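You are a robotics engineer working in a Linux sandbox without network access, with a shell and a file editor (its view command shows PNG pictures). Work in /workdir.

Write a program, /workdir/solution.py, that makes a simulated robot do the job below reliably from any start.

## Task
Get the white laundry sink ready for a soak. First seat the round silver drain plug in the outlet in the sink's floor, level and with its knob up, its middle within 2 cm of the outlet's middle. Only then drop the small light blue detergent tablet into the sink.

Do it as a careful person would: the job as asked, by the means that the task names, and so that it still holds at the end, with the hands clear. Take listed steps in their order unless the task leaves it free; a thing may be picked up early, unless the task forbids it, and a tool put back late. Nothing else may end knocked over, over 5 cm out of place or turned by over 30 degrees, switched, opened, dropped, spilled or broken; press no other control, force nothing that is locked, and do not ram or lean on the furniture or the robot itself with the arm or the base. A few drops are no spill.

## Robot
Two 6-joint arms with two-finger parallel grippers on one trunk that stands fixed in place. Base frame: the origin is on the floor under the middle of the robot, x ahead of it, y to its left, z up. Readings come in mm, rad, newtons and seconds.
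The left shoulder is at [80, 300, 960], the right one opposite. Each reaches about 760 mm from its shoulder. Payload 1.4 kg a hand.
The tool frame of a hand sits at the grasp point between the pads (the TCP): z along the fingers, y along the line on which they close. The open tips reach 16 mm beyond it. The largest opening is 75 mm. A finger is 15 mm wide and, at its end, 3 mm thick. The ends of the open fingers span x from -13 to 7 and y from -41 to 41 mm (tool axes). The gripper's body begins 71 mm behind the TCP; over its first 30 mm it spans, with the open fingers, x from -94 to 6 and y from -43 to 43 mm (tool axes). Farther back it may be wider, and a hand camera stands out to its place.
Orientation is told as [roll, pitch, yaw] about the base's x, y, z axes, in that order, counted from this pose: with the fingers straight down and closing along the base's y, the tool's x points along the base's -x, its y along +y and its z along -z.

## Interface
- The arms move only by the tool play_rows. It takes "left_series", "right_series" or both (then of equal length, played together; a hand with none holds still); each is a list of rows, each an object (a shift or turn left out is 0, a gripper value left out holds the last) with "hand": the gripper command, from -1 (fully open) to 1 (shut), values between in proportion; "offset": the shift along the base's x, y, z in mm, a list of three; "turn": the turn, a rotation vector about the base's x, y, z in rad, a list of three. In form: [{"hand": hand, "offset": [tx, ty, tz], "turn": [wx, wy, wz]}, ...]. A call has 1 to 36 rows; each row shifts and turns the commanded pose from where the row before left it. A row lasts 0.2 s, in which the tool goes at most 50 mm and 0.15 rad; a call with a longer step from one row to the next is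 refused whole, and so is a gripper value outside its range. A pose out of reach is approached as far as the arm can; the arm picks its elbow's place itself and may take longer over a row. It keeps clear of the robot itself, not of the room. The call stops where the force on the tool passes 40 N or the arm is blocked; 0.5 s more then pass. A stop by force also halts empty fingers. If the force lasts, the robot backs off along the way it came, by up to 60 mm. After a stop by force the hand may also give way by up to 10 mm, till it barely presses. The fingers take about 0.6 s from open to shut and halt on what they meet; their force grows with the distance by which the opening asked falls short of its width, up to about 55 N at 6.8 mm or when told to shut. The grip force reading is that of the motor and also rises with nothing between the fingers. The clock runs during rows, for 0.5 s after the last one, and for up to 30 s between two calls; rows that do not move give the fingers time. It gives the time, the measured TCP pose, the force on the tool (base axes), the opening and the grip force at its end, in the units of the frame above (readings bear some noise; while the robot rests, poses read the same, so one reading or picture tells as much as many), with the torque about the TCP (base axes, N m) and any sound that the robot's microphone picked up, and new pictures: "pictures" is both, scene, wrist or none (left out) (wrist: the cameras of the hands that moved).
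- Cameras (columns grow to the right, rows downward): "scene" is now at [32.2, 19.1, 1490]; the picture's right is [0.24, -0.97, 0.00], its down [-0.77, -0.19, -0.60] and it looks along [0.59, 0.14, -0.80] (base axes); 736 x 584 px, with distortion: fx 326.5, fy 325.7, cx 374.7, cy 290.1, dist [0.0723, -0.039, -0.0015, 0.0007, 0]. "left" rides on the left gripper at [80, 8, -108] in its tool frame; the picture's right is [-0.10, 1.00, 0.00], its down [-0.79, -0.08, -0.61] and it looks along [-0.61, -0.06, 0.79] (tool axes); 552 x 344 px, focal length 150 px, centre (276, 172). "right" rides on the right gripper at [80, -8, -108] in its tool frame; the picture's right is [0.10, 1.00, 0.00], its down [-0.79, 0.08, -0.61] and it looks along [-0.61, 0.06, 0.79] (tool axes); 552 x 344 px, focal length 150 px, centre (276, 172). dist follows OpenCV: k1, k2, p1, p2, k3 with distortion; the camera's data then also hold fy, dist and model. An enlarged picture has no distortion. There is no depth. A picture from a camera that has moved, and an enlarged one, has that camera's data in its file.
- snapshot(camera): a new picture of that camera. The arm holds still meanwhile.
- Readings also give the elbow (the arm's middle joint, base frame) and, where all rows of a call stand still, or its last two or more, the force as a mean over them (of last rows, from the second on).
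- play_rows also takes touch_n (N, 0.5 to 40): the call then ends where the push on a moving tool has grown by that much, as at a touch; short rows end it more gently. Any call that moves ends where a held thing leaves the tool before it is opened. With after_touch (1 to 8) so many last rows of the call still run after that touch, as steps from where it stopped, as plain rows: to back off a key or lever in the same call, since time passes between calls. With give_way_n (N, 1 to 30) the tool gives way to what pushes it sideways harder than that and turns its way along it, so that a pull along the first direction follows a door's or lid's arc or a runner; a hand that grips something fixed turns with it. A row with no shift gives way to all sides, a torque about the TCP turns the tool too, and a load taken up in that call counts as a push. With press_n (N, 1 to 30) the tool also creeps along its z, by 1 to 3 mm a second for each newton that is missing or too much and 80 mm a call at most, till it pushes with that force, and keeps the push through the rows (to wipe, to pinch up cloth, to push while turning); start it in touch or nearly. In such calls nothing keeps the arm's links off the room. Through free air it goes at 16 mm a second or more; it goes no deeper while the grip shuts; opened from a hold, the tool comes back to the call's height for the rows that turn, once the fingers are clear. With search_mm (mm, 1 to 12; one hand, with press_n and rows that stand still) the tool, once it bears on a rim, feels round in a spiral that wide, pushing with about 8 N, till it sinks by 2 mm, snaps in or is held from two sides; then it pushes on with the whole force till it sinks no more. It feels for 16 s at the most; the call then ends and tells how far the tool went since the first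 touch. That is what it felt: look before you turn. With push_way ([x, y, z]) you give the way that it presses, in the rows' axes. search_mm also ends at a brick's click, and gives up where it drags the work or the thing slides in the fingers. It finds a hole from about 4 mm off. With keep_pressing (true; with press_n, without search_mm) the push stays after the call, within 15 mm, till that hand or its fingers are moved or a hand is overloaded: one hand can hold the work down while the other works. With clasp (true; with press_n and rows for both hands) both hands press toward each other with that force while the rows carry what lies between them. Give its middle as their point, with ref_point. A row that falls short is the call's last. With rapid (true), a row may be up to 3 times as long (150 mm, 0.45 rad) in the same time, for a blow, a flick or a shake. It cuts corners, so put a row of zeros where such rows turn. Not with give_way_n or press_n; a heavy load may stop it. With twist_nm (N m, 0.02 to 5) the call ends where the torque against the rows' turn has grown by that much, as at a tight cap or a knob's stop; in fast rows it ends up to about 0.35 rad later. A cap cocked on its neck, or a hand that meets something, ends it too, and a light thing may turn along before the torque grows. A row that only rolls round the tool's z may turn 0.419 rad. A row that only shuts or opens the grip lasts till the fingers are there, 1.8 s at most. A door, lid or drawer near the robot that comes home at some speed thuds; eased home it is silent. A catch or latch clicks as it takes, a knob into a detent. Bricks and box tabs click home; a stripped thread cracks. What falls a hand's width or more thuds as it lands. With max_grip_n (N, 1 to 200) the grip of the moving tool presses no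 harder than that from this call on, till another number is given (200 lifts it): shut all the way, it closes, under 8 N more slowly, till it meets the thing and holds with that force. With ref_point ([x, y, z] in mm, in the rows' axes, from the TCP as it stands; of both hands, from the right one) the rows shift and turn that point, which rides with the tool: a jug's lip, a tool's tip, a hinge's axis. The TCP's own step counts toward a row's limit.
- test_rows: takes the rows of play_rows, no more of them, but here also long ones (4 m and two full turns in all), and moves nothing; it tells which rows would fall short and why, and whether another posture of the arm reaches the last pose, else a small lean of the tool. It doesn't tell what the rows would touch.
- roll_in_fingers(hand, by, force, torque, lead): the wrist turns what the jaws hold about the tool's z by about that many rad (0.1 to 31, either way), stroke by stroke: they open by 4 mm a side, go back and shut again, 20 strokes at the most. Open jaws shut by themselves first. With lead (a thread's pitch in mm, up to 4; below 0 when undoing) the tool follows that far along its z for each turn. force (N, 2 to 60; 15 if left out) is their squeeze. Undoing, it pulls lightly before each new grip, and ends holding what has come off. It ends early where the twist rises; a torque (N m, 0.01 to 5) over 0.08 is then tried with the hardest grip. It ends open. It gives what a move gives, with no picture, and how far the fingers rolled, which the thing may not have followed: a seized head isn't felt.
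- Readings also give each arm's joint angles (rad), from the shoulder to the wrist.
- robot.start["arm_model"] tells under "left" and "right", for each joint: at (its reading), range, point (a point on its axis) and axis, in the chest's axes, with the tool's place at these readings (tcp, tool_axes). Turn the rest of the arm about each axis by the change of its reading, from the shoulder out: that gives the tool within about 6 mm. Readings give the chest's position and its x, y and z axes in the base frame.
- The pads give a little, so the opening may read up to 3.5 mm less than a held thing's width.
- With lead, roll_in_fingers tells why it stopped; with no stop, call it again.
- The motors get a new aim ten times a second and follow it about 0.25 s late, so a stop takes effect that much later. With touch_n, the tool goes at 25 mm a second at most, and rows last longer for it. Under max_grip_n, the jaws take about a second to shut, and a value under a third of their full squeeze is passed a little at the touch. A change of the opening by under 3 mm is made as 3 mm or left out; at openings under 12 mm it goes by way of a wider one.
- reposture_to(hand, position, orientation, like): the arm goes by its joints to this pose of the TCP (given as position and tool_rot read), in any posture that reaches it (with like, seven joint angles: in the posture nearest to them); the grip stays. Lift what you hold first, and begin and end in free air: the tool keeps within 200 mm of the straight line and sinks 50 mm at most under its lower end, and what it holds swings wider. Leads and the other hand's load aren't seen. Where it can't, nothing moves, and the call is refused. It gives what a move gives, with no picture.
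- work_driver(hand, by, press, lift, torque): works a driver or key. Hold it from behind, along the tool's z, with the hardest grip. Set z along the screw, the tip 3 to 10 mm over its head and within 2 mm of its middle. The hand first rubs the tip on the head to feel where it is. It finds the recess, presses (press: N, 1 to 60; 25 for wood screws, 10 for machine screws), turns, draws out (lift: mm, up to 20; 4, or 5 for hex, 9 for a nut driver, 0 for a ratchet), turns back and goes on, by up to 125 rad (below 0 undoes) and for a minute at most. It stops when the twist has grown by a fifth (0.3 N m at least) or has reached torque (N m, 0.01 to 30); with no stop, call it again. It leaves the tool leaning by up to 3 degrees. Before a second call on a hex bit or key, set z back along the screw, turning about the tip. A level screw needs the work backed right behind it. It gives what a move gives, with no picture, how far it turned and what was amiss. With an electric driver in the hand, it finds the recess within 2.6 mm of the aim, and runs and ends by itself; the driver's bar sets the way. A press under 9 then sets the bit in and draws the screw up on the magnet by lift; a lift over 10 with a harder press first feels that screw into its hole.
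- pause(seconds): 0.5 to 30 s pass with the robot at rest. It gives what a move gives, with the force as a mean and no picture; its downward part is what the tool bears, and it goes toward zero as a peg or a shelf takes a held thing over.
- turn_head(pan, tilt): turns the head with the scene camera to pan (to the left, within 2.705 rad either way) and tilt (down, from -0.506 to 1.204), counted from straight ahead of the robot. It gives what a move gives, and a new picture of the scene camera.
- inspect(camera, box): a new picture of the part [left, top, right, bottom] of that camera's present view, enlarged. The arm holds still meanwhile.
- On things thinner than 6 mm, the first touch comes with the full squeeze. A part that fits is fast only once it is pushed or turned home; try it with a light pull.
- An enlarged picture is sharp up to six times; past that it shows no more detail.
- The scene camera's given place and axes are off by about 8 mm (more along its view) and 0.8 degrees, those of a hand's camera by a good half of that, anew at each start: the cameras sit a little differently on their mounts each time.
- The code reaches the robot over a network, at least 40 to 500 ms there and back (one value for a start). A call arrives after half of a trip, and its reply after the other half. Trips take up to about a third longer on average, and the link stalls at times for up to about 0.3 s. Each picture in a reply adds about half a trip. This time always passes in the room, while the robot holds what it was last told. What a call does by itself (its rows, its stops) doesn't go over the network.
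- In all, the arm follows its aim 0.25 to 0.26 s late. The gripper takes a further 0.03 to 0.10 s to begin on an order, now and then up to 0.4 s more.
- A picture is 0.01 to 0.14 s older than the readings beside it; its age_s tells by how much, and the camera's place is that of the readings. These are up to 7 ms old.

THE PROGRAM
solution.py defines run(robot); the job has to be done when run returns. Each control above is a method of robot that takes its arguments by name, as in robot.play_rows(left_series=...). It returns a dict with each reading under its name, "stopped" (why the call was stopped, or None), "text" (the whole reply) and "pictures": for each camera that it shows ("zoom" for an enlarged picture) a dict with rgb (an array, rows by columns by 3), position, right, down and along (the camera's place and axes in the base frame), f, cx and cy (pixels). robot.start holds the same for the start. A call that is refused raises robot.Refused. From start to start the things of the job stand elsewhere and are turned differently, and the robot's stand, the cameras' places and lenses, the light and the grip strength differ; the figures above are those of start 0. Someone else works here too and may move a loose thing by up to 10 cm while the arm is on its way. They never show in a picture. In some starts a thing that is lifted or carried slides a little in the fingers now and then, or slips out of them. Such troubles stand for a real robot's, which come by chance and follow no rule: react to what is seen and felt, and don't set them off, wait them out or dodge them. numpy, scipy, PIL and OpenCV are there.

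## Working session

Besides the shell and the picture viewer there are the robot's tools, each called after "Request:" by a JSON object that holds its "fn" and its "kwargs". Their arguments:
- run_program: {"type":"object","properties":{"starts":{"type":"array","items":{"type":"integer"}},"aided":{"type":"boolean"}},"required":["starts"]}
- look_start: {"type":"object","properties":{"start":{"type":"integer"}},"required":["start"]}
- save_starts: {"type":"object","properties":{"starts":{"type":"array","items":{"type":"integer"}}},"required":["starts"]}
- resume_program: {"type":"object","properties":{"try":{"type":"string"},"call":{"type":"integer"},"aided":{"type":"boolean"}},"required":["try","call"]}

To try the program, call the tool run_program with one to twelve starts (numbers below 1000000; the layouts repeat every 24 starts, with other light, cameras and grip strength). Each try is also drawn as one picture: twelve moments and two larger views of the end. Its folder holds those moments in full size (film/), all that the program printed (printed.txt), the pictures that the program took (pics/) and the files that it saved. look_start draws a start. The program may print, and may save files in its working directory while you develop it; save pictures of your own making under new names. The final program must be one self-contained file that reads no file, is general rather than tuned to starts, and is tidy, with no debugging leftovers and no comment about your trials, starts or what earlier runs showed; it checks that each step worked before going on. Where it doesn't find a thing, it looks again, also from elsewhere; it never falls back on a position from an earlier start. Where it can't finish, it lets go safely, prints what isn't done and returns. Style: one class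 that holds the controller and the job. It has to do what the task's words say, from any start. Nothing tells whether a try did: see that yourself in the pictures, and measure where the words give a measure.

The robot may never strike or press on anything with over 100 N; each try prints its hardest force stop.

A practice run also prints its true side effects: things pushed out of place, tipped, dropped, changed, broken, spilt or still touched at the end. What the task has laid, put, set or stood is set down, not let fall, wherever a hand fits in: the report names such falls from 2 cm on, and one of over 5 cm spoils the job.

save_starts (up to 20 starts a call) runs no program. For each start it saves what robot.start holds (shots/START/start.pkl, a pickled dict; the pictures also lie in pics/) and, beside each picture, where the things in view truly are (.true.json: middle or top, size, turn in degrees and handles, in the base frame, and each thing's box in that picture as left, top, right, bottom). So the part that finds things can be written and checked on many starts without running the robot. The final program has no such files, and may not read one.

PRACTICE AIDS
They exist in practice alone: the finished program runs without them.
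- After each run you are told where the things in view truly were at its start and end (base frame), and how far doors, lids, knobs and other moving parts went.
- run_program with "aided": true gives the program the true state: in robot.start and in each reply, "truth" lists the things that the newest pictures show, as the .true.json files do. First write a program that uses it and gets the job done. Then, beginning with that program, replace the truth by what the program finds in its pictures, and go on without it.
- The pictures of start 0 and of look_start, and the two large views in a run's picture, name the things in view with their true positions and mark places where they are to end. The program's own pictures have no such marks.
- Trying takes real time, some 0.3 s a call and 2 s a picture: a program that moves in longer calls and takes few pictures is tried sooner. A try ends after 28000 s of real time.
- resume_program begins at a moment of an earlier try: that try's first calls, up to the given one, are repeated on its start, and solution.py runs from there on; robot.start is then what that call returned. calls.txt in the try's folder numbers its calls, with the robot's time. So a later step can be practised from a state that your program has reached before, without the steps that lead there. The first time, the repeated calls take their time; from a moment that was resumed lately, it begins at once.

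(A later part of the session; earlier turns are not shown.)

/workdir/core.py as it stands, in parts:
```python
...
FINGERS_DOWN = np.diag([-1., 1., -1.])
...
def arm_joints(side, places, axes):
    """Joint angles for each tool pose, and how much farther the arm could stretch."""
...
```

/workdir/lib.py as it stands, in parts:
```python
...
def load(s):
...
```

View /workdir/runs/007_start10/film.png

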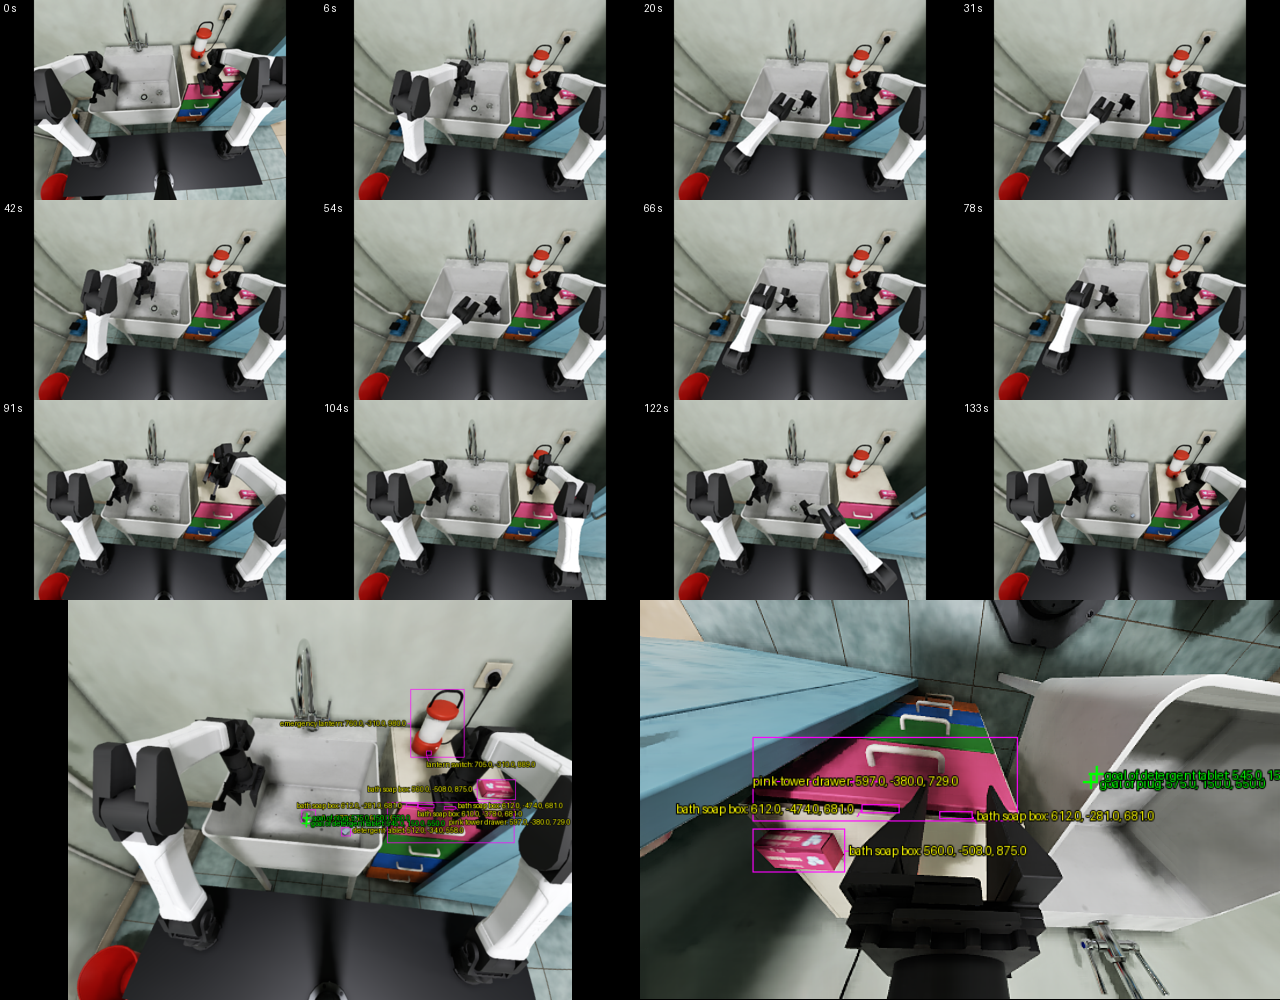

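```bash
cd /workdir; python3 - <<'EOF'
import pickle
from core import *
np.set_printoptions(precision=3,suppress=True,linewidth=200)
M,S,st=pickle.load(open('runs/007_start10/moves.pkl','rb'))
for i,(k,r) in enumerate(M[3:15]):
    rows=k['left_series']; d=sum(np.array(x.get('offset',[0,0,0.])) for x in rows)
    A=Rotation.from_euler('xyz',r['left_tool_rot']).as_matrix()@FINGERS_DOWN
    q,s=arm_joints('left',np.array([r['left_position']]),A[None])
    print(i+3,r['t'],'d',d.round(1),'pos',r['left_position'],'q',np.array(r['left_joint angles'])[[1,3,4]],'ik',q[0,1:4],s.round(1),'F',r['left_wrist_force'])
print(M[5][1]['text'][:700])
EOF
```

```text
3 18.0 d [  31.9 -151.1  -34.9] pos [608.3, 4.8, 647.6] q [ 1.442  0.958 -0.005] ik [ 1.441  0.959 -0.005] [33.] F [-4.3, 2.6, 2.7]
4 20.3 d [  6.1  -2.1 -54.2] pos [617.2, -0.9, 598.1] q [1.67  0.695 0.003] ik [1.668 0.7   0.002] [13.6] F [2.5, -0.8, 0.4]
5 22.9 d [  5.9   2.6 -38.6] pos [632.9, -5.7, 584.3] q [1.909 0.271 0.145] ik [1.895 0.302 0.127] [0.2] F [-0.2, -0.8, 3.6]
6 24.1 d [-10.1   7.6 -24.6] pos [594.2, 15.1, 528.2] q [1.969 0.316 0.175] ik [1.963 0.329 0.167] [0.5] F [0.2, -0.4, -3.5]
7 25.6 d [ 42.9 -19.8  47.3] pos [620.3, 1.8, 565.6] q [1.932 0.278 0.162] ik [1.903 0.337 0.133] [0.6] F [-0.3, 0.4, 0.7]
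8 26.6 d [ 3.8  0.1 -8.8] pos [626.4, -1.5, 574.4] q [1.92  0.278 0.155] ik [1.906 0.304 0.141] [0.3] F [0.8, -0.1, 1.1]
9 27.6 d [ -5.4   5.1 -22. ] pos [598.7, 14.2, 534.7] q [1.963 0.304 0.183] ik [1.955 0.32  0.175] [0.4] F [1.0, -1.0, -3.6]
10 29.3 d [ 36.2 -18.5  37.5] pos [640.9, -8.3, 595.6] q [1.901 0.262 0.133] ik [1.876 0.313 0.105] [0.3] F [0.2, -0.6, 4.0]
11 31.1 d [-27.1  15.3 -53.8] pos [624.6, -0.0, 566.4] q [1.93  0.293 0.117] ik [1.908 0.341 0.093] [0.7] F [1.4, -1.9, -1.5]
12 32.0 d [0. 0. 0.] pos [596.7, 14.6, 532.5] q [1.965 0.309 0.182] ik [1.945 0.349 0.16 ] [0.8] F [3.0, -1.0, -6.2]
13 36.1 d [ 0.  0. 75.] pos [613.8, 6.0, 637.7] q [ 1.491  0.904 -0.009] ik [ 1.488  0.907 -0.012] [28.4] F [-7.5, 4.0, 2.2]
14 40.9 d [-155.8  175.9  237.2] pos [461.7, 178.3, 871.8] q [0.754 1.208 1.133] ik [0.755 1.206 1.134] [59.] F [1.7, 0.2, -1.4]
t: 22.9
left_position: [632.9, -5.7, 584.3]
left_tool_rot: [0.07, -0.815, -0.607]
left_wrist_force: [-0.2, -0.8, 3.6]
left_torque: [0.01, -0.1, 0.02]
left_opening: 44.0
left_grasp_force: 0.1
left_joint angles: [0.492, 1.909, 0.0, 0.271, 0.145, 1.557, -0.079]
left_elbow: [296.9, 172.9, 871.9]
left hand out of reach, approached as far as the arm can: row 8 (row 8: the arm is stretched; short by 5.0 mm and 0.0 rad)
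right_position: [396.9, -300.8, 884.2]
right_tool_rot: [-0.007, 0.002, 0.004]
right_wrist_force: [0.0, 0.3, -0.2]
right_torque: [0.0, 0.0, -0.01]
right_opening: 75.0
right_grasp_force: 0.1
right_joint angles: [0.0, 0.468, 0.0, 1.628, 1.047, 1.578, -0.003]
right_elbow: [199.1, -300.0,
```

```bash
cd /workdir && cat core.py
```

```text
"""Seat the drain plug in the laundry sink's outlet, then drop the detergent tablet into the sink.

Lengths are in mm and angles in rad. The head camera finds the sink. Each hand finds its thing with its
own camera, which it calibrates on the way from its fingertips and from seeing a thing from several sides.
Grips and paths are chosen with a model of the arm made of balls and a model of the room made of boxes.
"""
from collections import Counter
from types import SimpleNamespace

import cv2
import numpy as np
from scipy.optimize import least_squares
from scipy.spatial.transform import Rotation

UP = np.array([0., 0., 1.])

# The robot.
SHOULDERS = {"left": np.array([60., 300., 960.]), "right": np.array([60., -300., 960.])}
UPPER_ARM, FOREARM, ELBOW_BEND, WRIST_LINK = 264., 252.3, .24, 73.8
WRIST_IN_TOOL = np.array([-44., 0., -166.7])
JOINT_LOW = np.array([-2.58, -1.53, .04, -1.53, -1.53, -2.05])
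JOINT_HIGH = np.array([3.01, 2.05, 3.05, 1.53, 1.53, 2.05])
FINGERS_DOWN = np.diag([-1., 1., -1.])
FULL_OPENING = 75.

# The room, measured from the middle of the sink's floor. A box is its low and its high corner.
FLOOR_HEIGHT, RIM_HEIGHT = 550., 300.
FLOOR_HALF, RIM_HALF = np.array([217., 252.]), np.array([241., 276.])
OUTLET_IN_SINK = np.array([30., 0., 0.])
TOWER = np.array([[-50., -730., -550.], [370., -345., 310.]])
FIXTURES = np.array([
    [[237., -280., 200.], [380., 280., 312.]],  # deck behind the basin
    [[265., -115., 300.], [345., 115., 460.]],  # taps
    [[110., -45., 440.], [360., 45., 760.]],  # spout
    [[-115., -730., -550.], [370., -345., 240.]],  # drawers with their handles
    [[-200., -1500., -550.], [-90., -645., 1500.]],  # open door
    [[370., -1500., -550.], [500., 1500., 1500.]],  # wall
])
SOAP_HEIGHT, LANTERN_HEIGHT = 32., 260.

# The things of the job.
TABLET_SIZE, TABLET_ROUNDING = np.array([36., 26., 16.]), 2.5
KNOB_OPENING, SEAT_TOLERANCE, DROP_HEIGHT = 44., 12., 8.
# The point to grip lies `height` over the thing's mark and is taken `depth` beyond the TCP.
GRIPS = {"plug": SimpleNamespace(height=23., depth=7., narrowest=6., widest=24., force=35),
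         "tablet": SimpleNamespace(height=3.5, depth=10., narrowest=11., widest=43., force=15)}

# Looking poses: place over the sink's floor, yaw and tilt of the hand.
SINK_LOOKOUTS = [((-90, 30, 335), 0., .15), ((-70, -80, 240), -.4, .3), ((-70, 110, 300), .4, .2)]
TOWER_LOOKOUTS = [((-40, -470, 495), 0., .6), ((-30, -370, 440), -.35, .6), ((-20, -520, 450), .1, .5)]

WANTED_MARGIN, LEAST_MARGIN = 30., 5.
HOVER_HEIGHTS, CARRY_HEIGHT = (75., 30.), 28.
LEAST_SCORE = .045
ATTEMPTS = 6


def unit(vector):
    return vector / np.linalg.norm(vector, axis=-1, keepdims=True)


def grid(*axes):
    return np.stack(np.meshgrid(*axes, indexing="ij"), -1).astype(float)


def turned(rotation_vector):
    return Rotation.from_rotvec(rotation_vector).as_matrix()


def turn_between(start, end):
    return Rotation.from_matrix(end @ np.swapaxes(start, -1, -2)).as_rotvec()


def pointing(yaw, tilt):
    """Tool axes with a level closing line and the fingers leaning forward from straight down by tilt."""
    return turned(np.multiply.outer(yaw, UP)) @ turned(np.multiply.outer(tilt, [0., -1., 0.])) @ FINGERS_DOWN


def grip_place(name, mark, axes):
    """Where the TCP has to be to hold a thing. A plug's mark is under its middle, a tablet's in its middle."""
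    return mark + GRIPS[name].height * UP - GRIPS[name].depth * axes[..., 2]


def curve(start, goal, bends, count):
    """Poses from start to goal; bends (3 x 5) bow the line by sine waves in x, y, z, yaw and tilt."""
    share = np.linspace(0, 1, count)[:, None]
    bow = np.sin(np.pi * share * [1, 2, 3]) @ bends
    places = start[0] + share * (goal[0] - start[0]) + bow[:, :3]
    axes = turned(share * turn_between(start[1], goal[1])) @ start[1]
    return places, turned(bow[:, 3:4] * UP) @ axes @ turned(bow[:, 4:] * [0, 1, 0])


def arm_joints(side, places, axes):
    """Joint angles for each tool pose, and how much farther the arm could stretch."""
    wrist = places + axes @ WRIST_IN_TOOL - SHOULDERS[side]
    swing = np.arctan2(wrist[:, 1], wrist[:, 0])
    out = np.c_[np.cos(swing), np.sin(swing), 0 * swing]
    fingers = axes[:, :, 2]
    pitch = np.arctan2((fingers * out).sum(1), fingers[:, 2]) % (2 * np.pi)
    ahead = (wrist * out).sum(1) - 20 - WRIST_LINK * np.sin(pitch)
    above = wrist[:, 2] - WRIST_LINK * np.cos(pitch)
    span = np.hypot(ahead, above)
    bend = np.arccos(np.clip((span ** 2 - UPPER_ARM ** 2 - FOREARM ** 2) / (2 * UPPER_ARM * FOREARM), -1, 1))
    shoulder = np.arctan2(ahead, above) - np.arctan2(FOREARM * np.sin(bend), UPPER_ARM + FOREARM * np.cos(bend))
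    elbow = bend + ELBOW_BEND
    sideways = np.arcsin(np.clip((fingers * np.cross(UP, out)).sum(1), -1, 1))
    unrolled = np.cos(pitch)[:, None] * out - np.sin(pitch)[:, None] * UP
    roll = np.arctan2((np.cross(unrolled, axes[:, :, 0]) * fingers).sum(1), (unrolled * axes[:, :, 0]).sum(1))
    return np.c_[swing, shoulder, elbow, pitch - shoulder - elbow, sideways, roll], UPPER_ARM + FOREARM - span


def arm_links(side, joints):
    """Tool poses for the joint angles, and balls (centres, radius) that fill the arm's links."""
    swing, shoulder, elbow, wrist, sideways, roll = joints.T[:, :, None]
    out = np.c_[np.cos(swing), np.sin(swing), 0 * swing]
    across = np.cross(UP, out)

    def leaning(angle):
        return np.sin(angle) * out + np.cos(angle) * UP

    pitch = shoulder + elbow + wrist
    upper, fore, unrolled = leaning(shoulder), leaning(shoulder + elbow), leaning(pitch + np.pi / 2)
    at_elbow = SHOULDERS[side] + 20 * out + UPPER_ARM * upper
    at_wrist = at_elbow + FOREARM * leaning(shoulder + elbow - ELBOW_BEND)
    at_hand = at_wrist + WRIST_LINK * leaning(pitch)
    z = np.cos(sideways) * leaning(pitch) + np.sin(sideways) * across
    x = np.cos(roll) * unrolled + np.sin(roll) * np.cross(z, unrolled)
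    axes = np.stack([x, np.cross(z, x), z], 2)
    balls = [(at_elbow - back * upper, 36) for back in (55, 105)]
    balls += [(at_wrist - back * fore, 30) for back in (50, 85, 120, 160)]
    balls += [(at_elbow + aside * across, 37) for aside in (-16, 16)]
    balls += [(at_wrist - 205 * fore + aside * across, 32) for aside in (-16, 16)]
    balls += [(at_wrist, 42), (at_hand - 10 * unrolled, 40), (at_hand - 50 * unrolled, 34)]
    return at_hand - axes @ WRIST_IN_TOOL, axes, balls


def hand_balls(side, opening):
    """Balls (x, y, z, radius) in tool axes that fill the hand and its camera; the last two are the fingertips."""
    half = opening / 2
    body = [(-44, 0, -135, 32), (-44, 0, -105, 32), (88, 8 if side == "left" else -8, -116, 19), (30, 0, -120, 10)]
    finger = [(-80, 25, -80, 18), (-66, half + 18, -78, 22), (-22, half + 18, -72, 22), (-22, half + 14, -42, 20),
              (-8, half + 5, -12, 10), (0, half + 2, 9, 9)]
    return np.array(body + [(x, sign * y, z, radius) for x, y, z, radius in finger for sign in (-1, 1)], float)


def box_distance(points, box):
    """Distance from a box, negative inside it."""
    beyond = np.maximum(box[0] - points, points - box[1])
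    return np.linalg.norm(np.maximum(beyond, 0), axis=-1) + np.minimum(beyond.max(-1), 0)


def off_basin_wall(points):
    """Level distance from the middle of the basin's sloping wall, negative inside it."""
    corner_radius = 45
    half = RIM_HALF - 20 * np.clip(1 - points[..., 2:] / RIM_HEIGHT, 0, 1) - corner_radius
    return box_distance(points[..., :2], (-half, half)) - corner_radius


def as_view(picture):
    return SimpleNamespace(rgb=picture["rgb"], origin=np.array(picture["position"], float), focal=picture["f"],
                           axes=np.array([picture[way] for way in ("right", "down", "along")], float),
                           centre=np.array([picture["cx"], picture["cy"]]))


def project(view, points):
    local = (points - view.origin) @ view.axes.T
    return view.focal * local[..., :2] / np.maximum(local[..., 2:], 1.) + view.centre


def pixels_per_mm(view, points):
    return view.focal / max(np.median((points - view.origin) @ view.axes[2]), 50.)


def on_level(view, pixels, height):
    """Where the rays through the pixels meet a level plane below the camera."""
    rays = np.c_[(pixels - view.centre) / view.focal, np.ones(len(pixels))] @ view.axes
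    return view.origin + rays * (height - view.origin[2]) / np.minimum(rays[:, 2:], -1e-6)


def sample(image, pixels):
    return cv2.remap(image, (pixels - .5).astype(np.float32), None, cv2.INTER_LINEAR)


def disc(radius):
    return cv2.getStructuringElement(cv2.MORPH_ELLIPSE, (2 * int(radius) + 1,) * 2)


def patch(centre, half_x, half_y):
    """A level grid of places around a centre."""
    return centre + grid(np.arange(-half_x, half_x + 1, 2), np.arange(-half_y, half_y + 1, 2), [0])[:, :, 0]


def circles(*rings):
    """Points and tangents of level circles, each given as (radius, height, number of points)."""
    parts = []
    for radius, height, count in rings:
        angle = np.linspace(0, 2 * np.pi, count, endpoint=False)
        outward = np.c_[np.cos(angle), np.sin(angle), 0 * angle]
        parts.append(np.stack([radius * outward + height * UP, np.cross(UP, outward)], 1))
    return np.concatenate(parts)


def polyline(*corners):
    """Points and tangents along straight lines through the corners."""
    parts = []
    for start, end in zip(np.array(corners[:-1], float), np.array(corners[1:], float)):
        count = int(np.linalg.norm(end - start) / 1.5) + 1
        points = start + np.outer((np.arange(count) + .5) / count, end - start)
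        parts.append(np.stack([points, np.tile(unit(end - start), (count, 1))], 1))
    return np.concatenate(parts)


# A shape is its edges, points on its face, and what it counts when these points are black.
SHAPES = {
    "plug": (circles((33.8, 4, 64), (27.5, 6.4, 16), (6, 8, 12), (8, 26, 12), (9.5, 23, 12)),
             circles((18, 7, 8), (24, 7, 12), (29, 5, 12))[:, 0], -.1),
    "outlet": (circles((20.4, 2, 28), (30.2, 0, 40), (44.5, 1, 40)), circles((25.3, 1, 24))[:, 0], .05),
}
FINGER_EDGE = polyline((-17, 37.5, 2.5), (-6, 37.5, 15.8), (7, 37.5, 16.5), (7, 40, 16.5), (7, 43, -1.5), (7, 46, -12))
FINGER_EDGES = np.concatenate([FINGER_EDGE, FINGER_EDGE * [1, -1, 1]])


def brightness_slopes(grey, blur):
    """Slopes at one scale, with strong edges toned down so that faint ones count too."""
    band = cv2.GaussianBlur(grey, (0, 0), blur) - cv2.GaussianBlur(grey, (0, 0), 3 * blur)
    slopes = np.dstack([cv2.Sobel(band, cv2.CV_32F, 1, 0), cv2.Sobel(band, cv2.CV_32F, 0, 1)]) * (blur / 8)
    return slopes / (1 + np.linalg.norm(slopes, axis=2, keepdims=True) / .05) ** .75


def shape_scores(view, slopes, black, shape, places):
    """How well the picture's edges follow the shape's edges, for the shape put at each place."""
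    edges, face, black_worth = shape
    scores = []
    for part in np.array_split(places.reshape(-1, 1, 3), places.size // 10000 + 1):
        pixels = project(view, part + edges[:, 0])
        tangent = unit(project(view, part + edges.sum(1)) - pixels)
        slope = sample(slopes, pixels)
        across = abs(slope[..., 0] * tangent[..., 1] - slope[..., 1] * tangent[..., 0])
        along = abs((slope * tangent).sum(-1))
        blackness = sample(black, project(view, part + face)).mean(1)
        scores.append((np.sqrt(across + .002) - np.sqrt(along + .002)).mean(1) + black_worth * blackness)
    return np.concatenate(scores).reshape(places.shape[:-1])


def fit_shape(view, shape, places):
    """Score and place of the shape's best match, begun on a grid of places and refined in depth too."""
    scale = pixels_per_mm(view, places)
    grey = np.log(view.rgb.astype(np.float32).mean(2) + 12)
    darker = cv2.morphologyEx(cv2.blur(grey, (3, 3)), cv2.MORPH_BLACKHAT, np.ones((int(16 * scale) | 1,) * 2))
    black = cv2.morphologyEx((darker > .95).astype(np.float32), cv2.MORPH_OPEN, disc(1.2 * scale))
    coarse, middle, fine = (brightness_slopes(grey, max(.9, blur * scale)) for blur in (1.1, .6, .35))
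    if shape[2] < 0:
        coarse *= 1 - cv2.dilate(black, disc(3.3 * scale))[..., None]
    scores = shape_scores(view, coarse, black, shape, places)
    peaks = scores == cv2.dilate(scores, np.ones((7, 7)))
    matches = []
    for place in places[peaks][np.argsort(-scores[peaks])[:5]]:
        ray = place - view.origin
        aside = unit(np.cross(ray, view.axes[1]))
        ways = np.array([aside, unit(np.cross(ray, aside)), ray / 55])
        for slopes, step, count in ((middle, .8, 7), (fine, .25, 4)):
            tries = place + step * grid(*[np.arange(-count, count + 1)] * 3).reshape(-1, 3) @ ways
            scores = shape_scores(view, slopes, black, shape, tries)
            place = tries[scores.argmax()]
        matches.append((scores.max(), place))
    return max(matches, key=lambda match: match[0])


def fit_rim(view):
    """Score, middle of the floor and yaw of the sink whose bright rim best matches the picture."""
    step = 2.5
    places = grid(np.arange(100, 1100, step), np.arange(-500, 800, step), [FLOOR_HEIGHT + RIM_HEIGHT])[:, :, 0]
    from_above = sample(np.log(view.rgb.min(2).astype(np.float32) + 12), project(view, places))
    ridges = cv2.morphologyEx(cv2.GaussianBlur(from_above, (0, 0), .8), cv2.MORPH_TOPHAT, disc(3))
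    ridges = np.clip(ridges / .08, 0, 1)
    around = grid(*[np.arange(-400, 401, step)] * 2, [RIM_HEIGHT])[:, :, 0]
    matches = []
    for yaw in np.radians(np.arange(-20, 21)):
        off = off_basin_wall(around @ turned(yaw * UP))
        line, band = np.exp(-(off / 5) ** 2), np.exp(-(off / 18) ** 2)
        scores = cv2.filter2D(ridges, -1, line / line.sum() - band / band.sum(), borderType=cv2.BORDER_CONSTANT)
        matches.append((scores.max(), places.reshape(-1, 3)[scores.argmax()] - RIM_HEIGHT * UP, yaw))
    return max(matches, key=lambda match: match[0])


def colours(view):
    return cv2.GaussianBlur(view.rgb.astype(np.float32), (0, 0), 1.).transpose(2, 0, 1) + 25


def blobs(mask):
    """Outlines of the patches of a mask, as pixel coordinates."""
    cleaned = cv2.morphologyEx(mask.astype(np.uint8), cv2.MORPH_OPEN, disc(2))
    found = cv2.findContours(cleaned, cv2.RETR_EXTERNAL, cv2.CHAIN_APPROX_NONE)[0]
    return [outline[:, 0].astype(np.float32) + .5 for outline in found]


def fit_block(view, outline, guess):
    """Misfit, middle and yaw of the rounded block of the tablet's size whose silhouette is the outline."""
    ways = circles((1, 0, 32))[:, 0, :2].T
    extent = (outline @ ways).max(0) + .5
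    corners = grid(*[[-1, 1]] * 3).reshape(-1, 3) * (TABLET_SIZE / 2 - TABLET_ROUNDING)

    def misfit(pose):
        seen = project(view, pose[:3] + corners @ turned(pose[3] * UP).T)
        return ((seen @ ways).max(0) - extent) / pixels_per_mm(view, pose[:3]) + TABLET_ROUNDING

    fits = [least_squares(misfit, np.r_[guess, yaw], x_scale=[1, 1, 1, .05], loss="soft_l1", max_nfev=40)
< truncated lines 309-604 >
...core, place = fit_shape(view, SHAPES[name], places)
        return place if score > LEAST_SCORE else None

    def spot(self, hand, name, reach=24):
        """Looks closely where the thing is thought to be and notes its place. False if it is not there."""
        place = self.detect(hand, name, patch(hand.marks[name], reach, reach))
        if place is not None:
            self.note(hand, name, place)
        return place is not None

    def search(self, hand, name, places):
        """Looks over a wide area and confirms a find by a close look."""
        place = self.detect(hand, name, places)
        if place is not None:
            hand.marks[name] = place
        return place is not None and self.spot(hand, name)

    @staticmethod
    def looks_at(hand, name):
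        return sum(sighting.label[0] == name for sighting in hand.sightings)

    def note(self, hand, name, place):
        """Adds a sighting and adjusts the hand's skew to it. A loose thing that disagrees has been moved."""
        seen = (place - hand.place) @ self.pose(hand)[1]
        on_tower = self.in_sink_frame(hand, place)[2] > RIM_HEIGHT / 2
        sighting = SimpleNamespace(
            label=(name, hand.moves[name]), place=hand.place, read_axes=hand.read_axes, seen=seen,
            ray=unit(seen - hand.eye), distance=np.linalg.norm(seen - hand.eye), depth_error=.04 if name == "tablet" else .015,
            height=FLOOR_HEIGHT + on_tower * TOWER[1, 2] + (name == "tablet") * TABLET_SIZE[2] / 2)
        hand.sightings.append(sighting)
        skew, marks, misfit = self.adjust(hand)
        if misfit > 3 and name != "outlet":
            hand.moves[name] += 1
            sighting.label = (name, hand.moves[name])
            skew, marks, misfit = self.adjust(hand)
        hand.skew = skew
        hand.marks.update({label[0]: mark for label, mark in sorted(marks.items())})
        if self.looks_at(hand, "outlet"):
            hand.sink = hand.marks["outlet"] - self.sink_axes @ OUTLET_IN_SINK
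        else:
            hand.sink = np.r_[hand.sink[:2], FLOOR_HEIGHT + hand.marks[name][2] - sighting.height]

    def adjust(self, hand):
        """The skew and the things' places that agree best with all sightings, and the newest thing's misfit."""
        newest = {sighting.label: sighting for sighting in hand.sightings}

        def misfits(values):
            marks, skew = dict(zip(newest, values[3:].reshape(-1, 3))), turned(values[:3])
            terms = []
            for sighting in hand.sightings:
                miss = (marks[sighting.label] - sighting.place) @ sighting.read_axes @ skew - sighting.seen
                deep = miss @ sighting.ray
                # The arm's own errors change with its posture, so sightings from far off count less.
                slack = .6 + .003 * sighting.distance + .015 * np.linalg.norm(sighting.place - hand.place)
                terms += [(miss - deep * sighting.ray) / slack, [deep / np.hypot(slack, sighting.depth_error * sighting.distance)]]
            terms += [[(marks[label][2] - sighting.height) / 6] for label, sighting in newest.items()]
            terms += [(mark - self.outlet_from_head)[:2] / 18 for label, mark in marks.items() if label[0] == "outlet"]
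            return np.concatenate([*terms, values[:3] / .06])

        guesses = [s.place + s.read_axes @ turned(hand.skew) @ s.seen for s in newest.values()]
        fit = least_squares(misfits, np.concatenate([hand.skew, *guesses]), x_scale="jac")
        per_sighting = np.linalg.norm(fit.fun[:4 * len(hand.sightings)].reshape(-1, 4), axis=1)
        same = [sighting.label == hand.sightings[-1].label for sighting in hand.sightings]
        return fit.x[:3], dict(zip(newest, fit.x[3:].reshape(-1, 3))), per_sighting[same].max()

    def sink_floor(self, hand, height=0.):
        return self.in_room(hand, patch(height * UP, *FLOOR_HALF))

    def tower_top(self, hand, height=0.):
        middle = np.r_[TOWER.mean(0)[:2], TOWER[1, 2] + height]
        return self.in_room(hand, patch(middle, *(TOWER[1, :2] - TOWER[0, :2]) / 2))

    def map_clutter(self, hand):
        """Boxes round the seated plug, and round the pink soap and the red lantern in all pictures of the tower."""
        shot = self.shoot(hand, self.tower_top(hand))
        self.tower_shots += [shot] if shot else []
        hand.clutter = [OUTLET_IN_SINK + np.array([[-40., -40., 0.], [40., 40., 28.]])]
        for view in (self.view_of(hand, shot) for shot in self.tower_shots):
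            red, green, blue = colours(view)
            for kind, height in ((blue > 1.12 * green, SOAP_HEIGHT), (blue <= 1.12 * green, LANTERN_HEIGHT)):
                for outline in blobs(kind & (red > 1.7 * green)):
                    foot = self.in_sink_frame(hand, on_level(view, outline, hand.sink[2] + TOWER[1, 2]))
                    box = np.array([foot.min(0), foot.max(0) + height * UP])
                    if box_distance(np.median(foot, 0)[:2], TOWER[:, :2]) < 0 and 30 < np.ptp(foot[:, 1]) < 250:
                        hand.clutter.append(box)

    # ---- The sink and the plug

    def find_sink(self):
        """Finds the basin's rim and the outlet within it with the head camera."""
        for pan, tilt in ((.1, .95), (.4, 1.05), (-.25, 1.05), (.1, .7)):
            self.head_view = as_view(self.robot.turn_head(pan=pan, tilt=tilt)["pictures"]["scene"])
            view = self.enlarge("scene", self.head_view, on_level(
                self.head_view, self.head_view.centre * [[.35, .35], [1.65, 1.65]], FLOOR_HEIGHT))
            score, sink, yaw = fit_rim(view)
            self.sink_axes = turned(yaw * UP)
            self.outlet_from_head = self.spot_from_head("outlet", sink + self.sink_axes @ OUTLET_IN_SINK, 40)
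            if score > .1 and self.outlet_from_head is not None:
                self.left.sink = self.right.sink = sink
                return
        raise RuntimeError("the sink and its outlet are not in sight")

    def spot_from_head(self, name, centre, reach):
        """Where on the sink's floor the head camera sees the thing near the centre, or None."""
        view = self.enlarge("scene", self.head_view, patch(centre, reach + 50, reach + 50))
        if view is None:
            return None
        score, place = fit_shape(view, SHAPES[name], patch(centre, reach, reach))
        return on_level(view, project(view, place[None]), FLOOR_HEIGHT)[0] if score > LEAST_SCORE else None

    def plug_is_seated(self):
        """Checked by the head camera; the model only matches a plug that lies level with its knob up."""
        plug = self.spot_from_head("plug", self.outlet_from_head, 24)
        return plug is not None and np.linalg.norm(plug - self.outlet_from_head) < SEAT_TOLERANCE

    def survey_sink(self):
        """Looks at the sink's floor till the plug is found and the outlet has been seen from two sides."""
        hand, plug_seen = self.left, False
        for lookout in SINK_LOOKOUTS * 2:
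            if not self.go_to_lookout(hand, lookout):
                continue
            self.calibrate_eye(hand)
            if self.looks_at(hand, "outlet") == 0:
                self.search(hand, "outlet", patch(self.outlet_from_head, 100, 100))
            elif self.looks_at(hand, "outlet") == 1:
                self.spot(hand, "outlet", 40)
            plug_seen = (plug_seen and self.spot(hand, "plug")) or self.search(hand, "plug", self.sink_floor(hand))
            if plug_seen and self.looks_at(hand, "outlet") >= 2:
                return
        raise RuntimeError("the outlet is not in sight" if plug_seen else "the plug is not in sight")

    def knob_grips(self, centre, tilts):
        """For each tilt the best tool axes for holding the knob of a plug at this centre, and their worth."""
        angles = grid(tilts, np.radians(np.arange(-150, 121, 6)))
        axes = pointing(angles[..., 1].ravel(), angles[..., 0].ravel())
        worth = self.grip_worth(self.left, grip_place("plug", centre, axes), axes, KNOB_OPENING).reshape(len(tilts), -1)
        return axes.reshape(len(tilts), -1, 3, 3)[np.arange(len(tilts)), worth.argmax(1)], worth.max(1)

    def plug_grips(self):
        """Tool axes for taking the plug and for seating it. They share their tilt, so the plug stays level."""
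        tilts = np.radians(np.arange(0, 56, 2.5))
        taking, taking_worth = self.knob_grips(self.left.marks["plug"], tilts)
        seating, seating_worth = self.knob_grips(self.left.marks["outlet"], tilts)
        worth = taking_worth + seating_worth + np.minimum(taking_worth, seating_worth)
        if worth.max() == -np.inf:
            raise RuntimeError("the plug is out of reach")
        return taking[worth.argmax()], seating[worth.argmax()]

    def study_outlet(self):
        """One close look at the outlet, from above the pose in which the plug will be set down."""
        hand = self.left
        if self.looks_at(hand, "outlet") < 3:
            axes = self.plug_grips()[1]
            above = grip_place("plug", hand.marks["outlet"], axes) + 1.4 * HOVER_HEIGHTS[0] * UP
            if self.travel(hand, (above, axes), KNOB_OPENING):
                self.spot(hand, "outlet")

    def put_plug(self):
        """Carries the plug low to the outlet and sets it down. False if it was lost on the way."""
        hand = self.left
        axes, worth = self.knob_grips(hand.marks["outlet"], [np.arccos(-self.pose(hand)[1][2, 2])])
        if worth[0] == -np.inf:
            raise RuntimeError("the outlet is out of reach")
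        place, axes = grip_place("plug", hand.marks["outlet"], axes[0]), axes[0]
        if not self.carry(hand, "plug", (place + CARRY_HEIGHT * UP, axes), 14.):
            return False
        self.settle(hand, (place + 8 * UP, axes))
        self.glide(hand, (place - 3 * UP, axes), 4.)
        self.release(hand, KNOB_OPENING)
        hand.marks["plug"] = hand.marks["outlet"]
        return True

    def plug_is_on_outlet(self):
        """By the left hand's sightings."""
        marks = self.left.marks
        return np.linalg.norm((marks["plug"] - marks["outlet"])[:2]) < .6 * SEAT_TOLERANCE

    def seat_plug(self):
        hand = self.left
        for _ in range(ATTEMPTS):
            self.survey_sink()
            seated = self.plug_is_on_outlet()
            if not seated:
                self.study_outlet()
                if not (self.take(hand, "plug", lambda: (self.plug_grips()[0], KNOB_OPENING)) and self.put_plug()
                        and self.spot(hand, "plug") and self.plug_is_on_outlet()):
                    continue
            self.park(hand)
            if seated or self.plug_is_seated():
                self.done["plug"] = True
                return
        raise RuntimeError("the plug would not go into its seat")

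    def keep_plug_seated(self):
        if not self.plug_is_seated():
            self.done["plug"] = False
            self.seat_plug()

    # ---- The tablet

    def survey_tower(self):
        """Looks at the tower's top from two sides or more. False if the tablet is not there."""
        hand, seen = self.right, False
        for lookout in TOWER_LOOKOUTS:
            if not self.go_to_lookout(hand, lookout):
                continue
            self.calibrate_eye(hand)
            top = self.tower_top(hand, TABLET_SIZE[2] / 2)
            seen_now = (seen and self.spot(hand, "tablet", 40)) or self.search(hand, "tablet", top)
            self.map_clutter(hand)
            if seen and seen_now:
                break
            seen = seen or seen_now
        return seen

    def tablet_grip(self):
        """Tool axes and opening for taking the tablet across its width or, if that is better, its length."""
        hand, choices = self.right, []
        angles = grid([0, np.pi], np.radians([-12, -6, 0, 6, 12]), np.radians(np.arange(0, 51, 2.5))).reshape(-1, 3)
        for quarter, width in ((0, TABLET_SIZE[1]), (np.pi / 2, TABLET_SIZE[0])):
            axes = pointing(hand.tablet_yaw + quarter + angles[:, 0] + angles[:, 1], angles[:, 2])
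            worth = self.grip_worth(hand, grip_place("tablet", hand.marks["tablet"], axes), axes, width + 26)
            worth -= 25 * abs(angles[:, 1]) + quarter
            choices.append((worth.max(), axes[worth.argmax()], width + 26))
        worth, axes, opening = max(choices, key=lambda choice: choice[0])
        if worth == -np.inf:
            raise RuntimeError("the tablet is out of reach")
        return axes, opening

    def put_tablet(self):
        """Lets the tablet go just over the sink's floor, well off the plug. False if it was lost on the way."""
        hand = self.right
        tilt = np.arccos(-self.pose(hand)[1][2, 2])
        choices = grid(np.arange(-150, 61, 30), np.arange(-180, -29, 30), np.radians(np.arange(-60, 121, 10)),
                       tilt + np.radians([-20, -10, 0, 10])).reshape(-1, 4)
        choices = choices[np.linalg.norm(choices[:, :2] - OUTLET_IN_SINK[:2], axis=1) > 110]
        heights = TABLET_SIZE[2] / 2 + DROP_HEIGHT + TABLET_SIZE[0] / 2 * abs(np.sin(choices[:, 3] - tilt))
        centres, axes = self.in_room(hand, np.c_[choices[:, :2], heights]), pointing(choices[:, 2], choices[:, 3])
        places = grip_place("tablet", centres, axes)
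        opening = hand.opening + 24
        worth = self.grip_worth(hand, places, axes, opening) - 15 * abs(choices[:, 3] - tilt)
        best = worth.argmax()
        if worth[best] == -np.inf:
            raise RuntimeError("the sink's floor is out of the right hand's reach")
        if not self.carry(hand, "tablet", (places[best] + CARRY_HEIGHT * UP, axes[best]), 22.):
            return False
        self.glide(hand, (places[best], axes[best]), 7.)
        self.release(hand, opening)
        hand.marks["tablet"] = np.r_[centres[best, :2], hand.sink[2] + TABLET_SIZE[2] / 2]
        return True

    def tablet_is_in_sink(self):
        """Searched for by the left hand, whose camera sees all of the sink's floor."""
        hand = self.left
        found = any(self.go_to_lookout(hand, lookout)
                    and self.search(hand, "tablet", self.sink_floor(hand, TABLET_SIZE[2] / 2))
                    for lookout in SINK_LOOKOUTS)
        self.park(hand)
        return found

    def drop_tablet(self):
        hand = self.right
        for _ in range(ATTEMPTS):
            on_tower = self.survey_tower()
            if on_tower and not self.take(hand, "tablet", self.tablet_grip):
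                continue
            if on_tower:
                self.keep_plug_seated()
            seen_in_sink = on_tower and self.put_tablet() and self.spot(hand, "tablet", 40)
            self.park(hand)
            if seen_in_sink or self.tablet_is_in_sink():
                self.done["tablet"] = True
                return
            if not on_tower:
                raise RuntimeError("the tablet is not in sight")
        raise RuntimeError("the tablet would not stay in the fingers")


def run(robot):
    SoakJob(robot).run()
```

```bash
cd /workdir && cat tail.py; cat show.py; ls; ls runs
```

```text
# ======== debug tail
import pickle, time, traceback
_LOG = []; _MOVES = []; _SIGHT = []; _T = {}; _TXT = []
np.set_printoptions(precision=1, suppress=True)
def _say(*a): _TXT.append(' '.join(str(x) for x in a))
class _Rob:
    def __init__(s, r):
        s.r = r; s.Refused = r.Refused; s.start = r.start; s.t = 0; s.truth(r.start)
    def truth(s, rep):
        for t in rep.get('truth') or []:
            if t['name'] == 'bath soap box' and t['centre'][2] < 800: continue
            _T[t['name']] = t
    def __getattr__(s, n):
        def f(**k):
            rep = getattr(s.r, n)(**k); s.truth(rep); s.t = rep.get('t', s.t)
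            if n == 'play_rows': _MOVES.append((k, {a: b for a, b in rep.items() if a not in ('pictures', 'truth')}))
            if rep.get('stopped'): _say('   STOP', n, rep['stopped'])
            if 'out of reach' in rep['text']: _say('   OUT OF REACH')
            for l in rep['text'].split('\n'):
                if 'sound' in l.lower() or 'heard' in l.lower(): _say('   SOUND', l)
            return rep
        return f
def _true(name):
    t = _T.get({'plug': 'plug', 'outlet': 'laundry sink plug hole', 'tablet': 'detergent tablet'}[name])
    if t is None: return np.full(3, np.nan)
    return np.array(t.get('centre', t.get('top')), float) - (13 * UP if name == 'plug' else 0)
def _wrap(owner, name, after):
    g = globals() if owner is None else None
    f = g[name] if owner is None else getattr(owner, name)
    def w(*a, **k):
        t = time.process_time(); out = f(*a, **k); after(out, time.process_time() - t, *a, **k); return out
    if owner is None: g[name] = w
    else: setattr(owner, name, w)
def _ang(axes): return np.degrees([np.arctan2(-axes[0, 1], axes[1, 1]), np.arccos(-axes[2, 2])])
def _fs(o, dt, view, shape, places):
    n = [k for k, v in SHAPES.items() if v is shape] or ['fingers']
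    _LOG.append(dict(kind=n[0], view=view, corners=places[::len(places)-1, ::places.shape[1]-1], shape=places.shape, out=o, truth=_true(n[0]) if n[0] != 'fingers' else None))
    _say(f'  fit#{len(_LOG)-1} {n[0]} {o[0]:.3f}', o[1] - _true(n[0]) if n[0] != 'fingers' else '', f'{dt:.1f}s')
def _ft(o, dt, view, places):
    _LOG.append(dict(kind='tablet', view=view, corners=places[::len(places)-1, ::places.shape[1]-1], shape=places.shape, out=o, truth=_true('tablet'), tyaw=_T.get('detergent tablet', {}).get('yaw')))
    _say(f'  fit#{len(_LOG)-1} tablet', o and (o[0] - _true('tablet'), round((np.degrees(o[1]) - _T.get('detergent tablet', {}).get('yaw', 0) + 90) % 180 - 90)), f'{dt:.1f}s')
_wrap(None, 'fit_shape', _fs); _wrap(None, 'fit_tablet', _ft)
_wrap(None, 'fit_rim', lambda o, dt, v: _say('rim', round(o[0], 2), o[1], round(np.degrees(o[2])), f'{dt:.1f}s'))
_wrap(SoakJob, 'note', lambda o, dt, s, h, n, p: _say('  note', n, h.moves[n], 'err', h.marks[n] - _true(n), 'skew', np.degrees(h.skew)))
_wrap(SoakJob, 'note', lambda o, dt, s, h, n, p: _SIGHT.append((h.side, h.sightings[-1], _true(n), h.eye, len(_LOG)-1)))
_wrap(SoakJob, 'calibrate_eye', lambda o, dt, s, h: _say('  eye', h.eye - h.lens.origin))
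def _rt(o, dt, s, h, goal, opening):
    m = s.margins(h, *o, opening); i = np.unravel_index(m.argmin(), m.shape)
    _say(f't={s.robot.t:.0f} route', h.side, goal[0], _ang(goal[1]), f'margin {m.min():.0f} at {i[0]} by {i[1]} end {m[-1].min():.0f} by {m[-1].argmin()} len {np.linalg.norm(np.diff(o[0],axis=0),axis=1).sum():.0f} {dt:.1f}s')
_wrap(SoakJob, 'route', _rt)
_wrap(SoakJob, 'follow', lambda o, dt, s, h, places, axes, *a: _say('  moved', o, 'miss', h.place - places[-1], np.degrees(turn_between(axes[-1], s.pose(h)[1]))))
_wrap(SoakJob, 'play', lambda o, dt, s, h, rows, **k: _say('  grip', h.opening) if 'hand' in rows[0] and 'offset' not in rows[0] else None)
def _mc(o, dt, s, h):
    _LOG.append(dict(kind='clutter', view=s.view_of(h, s.tower_shots[-1]), sink=h.sink))
    _say('  clutter', *[b.ravel().round().astype(int).tolist() for b in h.clutter[1:]])
_wrap(SoakJob, 'map_clutter', _mc)
for _n in ('take', 'put_plug', 'put_tablet', 'plug_is_seated', 'tablet_is_in_sink', 'survey_tower', 'plug_is_on_outlet'):
    _wrap(SoakJob, _n, lambda o, dt, s, *a, _n=_n: _say('=', _n, o))
def run(robot):
    r = _Rob(robot)
    try:
        SoakJob(r).run()
    except Exception:
        _say(traceback.format_exc()); print(traceback.format_exc()[-600:])
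    print('t', r.t, 'stops', sum('STOP' in l for l in _TXT), 'takes', sum(l.startswith('= take') for l in _TXT))
    open('trace.txt', 'w').write('\n'.join(_TXT) + '\n')
    pickle.dump((_MOVES, _SIGHT, {a: b for a, b in robot.start.items() if a != 'pictures'}), open('moves.pkl', 'wb'))
    pickle.dump(_LOG, open('log.pkl', 'wb'))
import sys,pickle,cv2,numpy as np
from core import *
def draw(e,w=440):
    v=e['view']; im=v.rgb.copy(); k=e['kind']
    if k in SHAPES:
        for u in project(v,e['out'][1]+SHAPES[k][0][:,0]): cv2.circle(im,tuple(int(x) for x in u),1,(255,0,0),-1)
    elif k=='tablet' and e['out']:
        c=grid(*[[-1,1]]*3).reshape(-1,3)*TABLET_SIZE/2
        for u in project(v,e['out'][0]+c@turned(e['out'][1]*UP).T): cv2.circle(im,tuple(int(x) for x in u),2,(255,0,0),-1)
    im=cv2.resize(im,(w,int(w*344/552)),interpolation=cv2.INTER_AREA); return im
if __name__=='__main__':
    ims=[]
    for a in sys.argv[1:]:
        run,ids=a.split(':'); L=pickle.load(open(f'runs/{run}/log.pkl','rb'))
        for i in ids.split(','):
            im=draw(L[int(i)]); cv2.putText(im,f'{run[4:]} #{i}',(4,14),0,.5,(255,255,0)); ims.append(im)
    while len(ims)%4: ims.append(0*ims[0])
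    cv2.imwrite('pics/a.png',np.vstack([np.hstack(ims[i:i+4]) for i in range(0,len(ims),4)])[...,::-1])
circ.pkl
core.py
explore2.py
kin.py
lib.py
mont.py
old
pics
runs
shots
show.py
solution.py
start0
t11.py
t3.py
t4.py
t7.py
tab.py
tail.py
u1.py
u2.py
u3.py
u4.py
u5.py
u6.py
vis.py
003_start0
004_start0
004_start24
005_start10
005_start11
005_start9
006_start0
006_start10
007_start10
007_start22
007_start4
```

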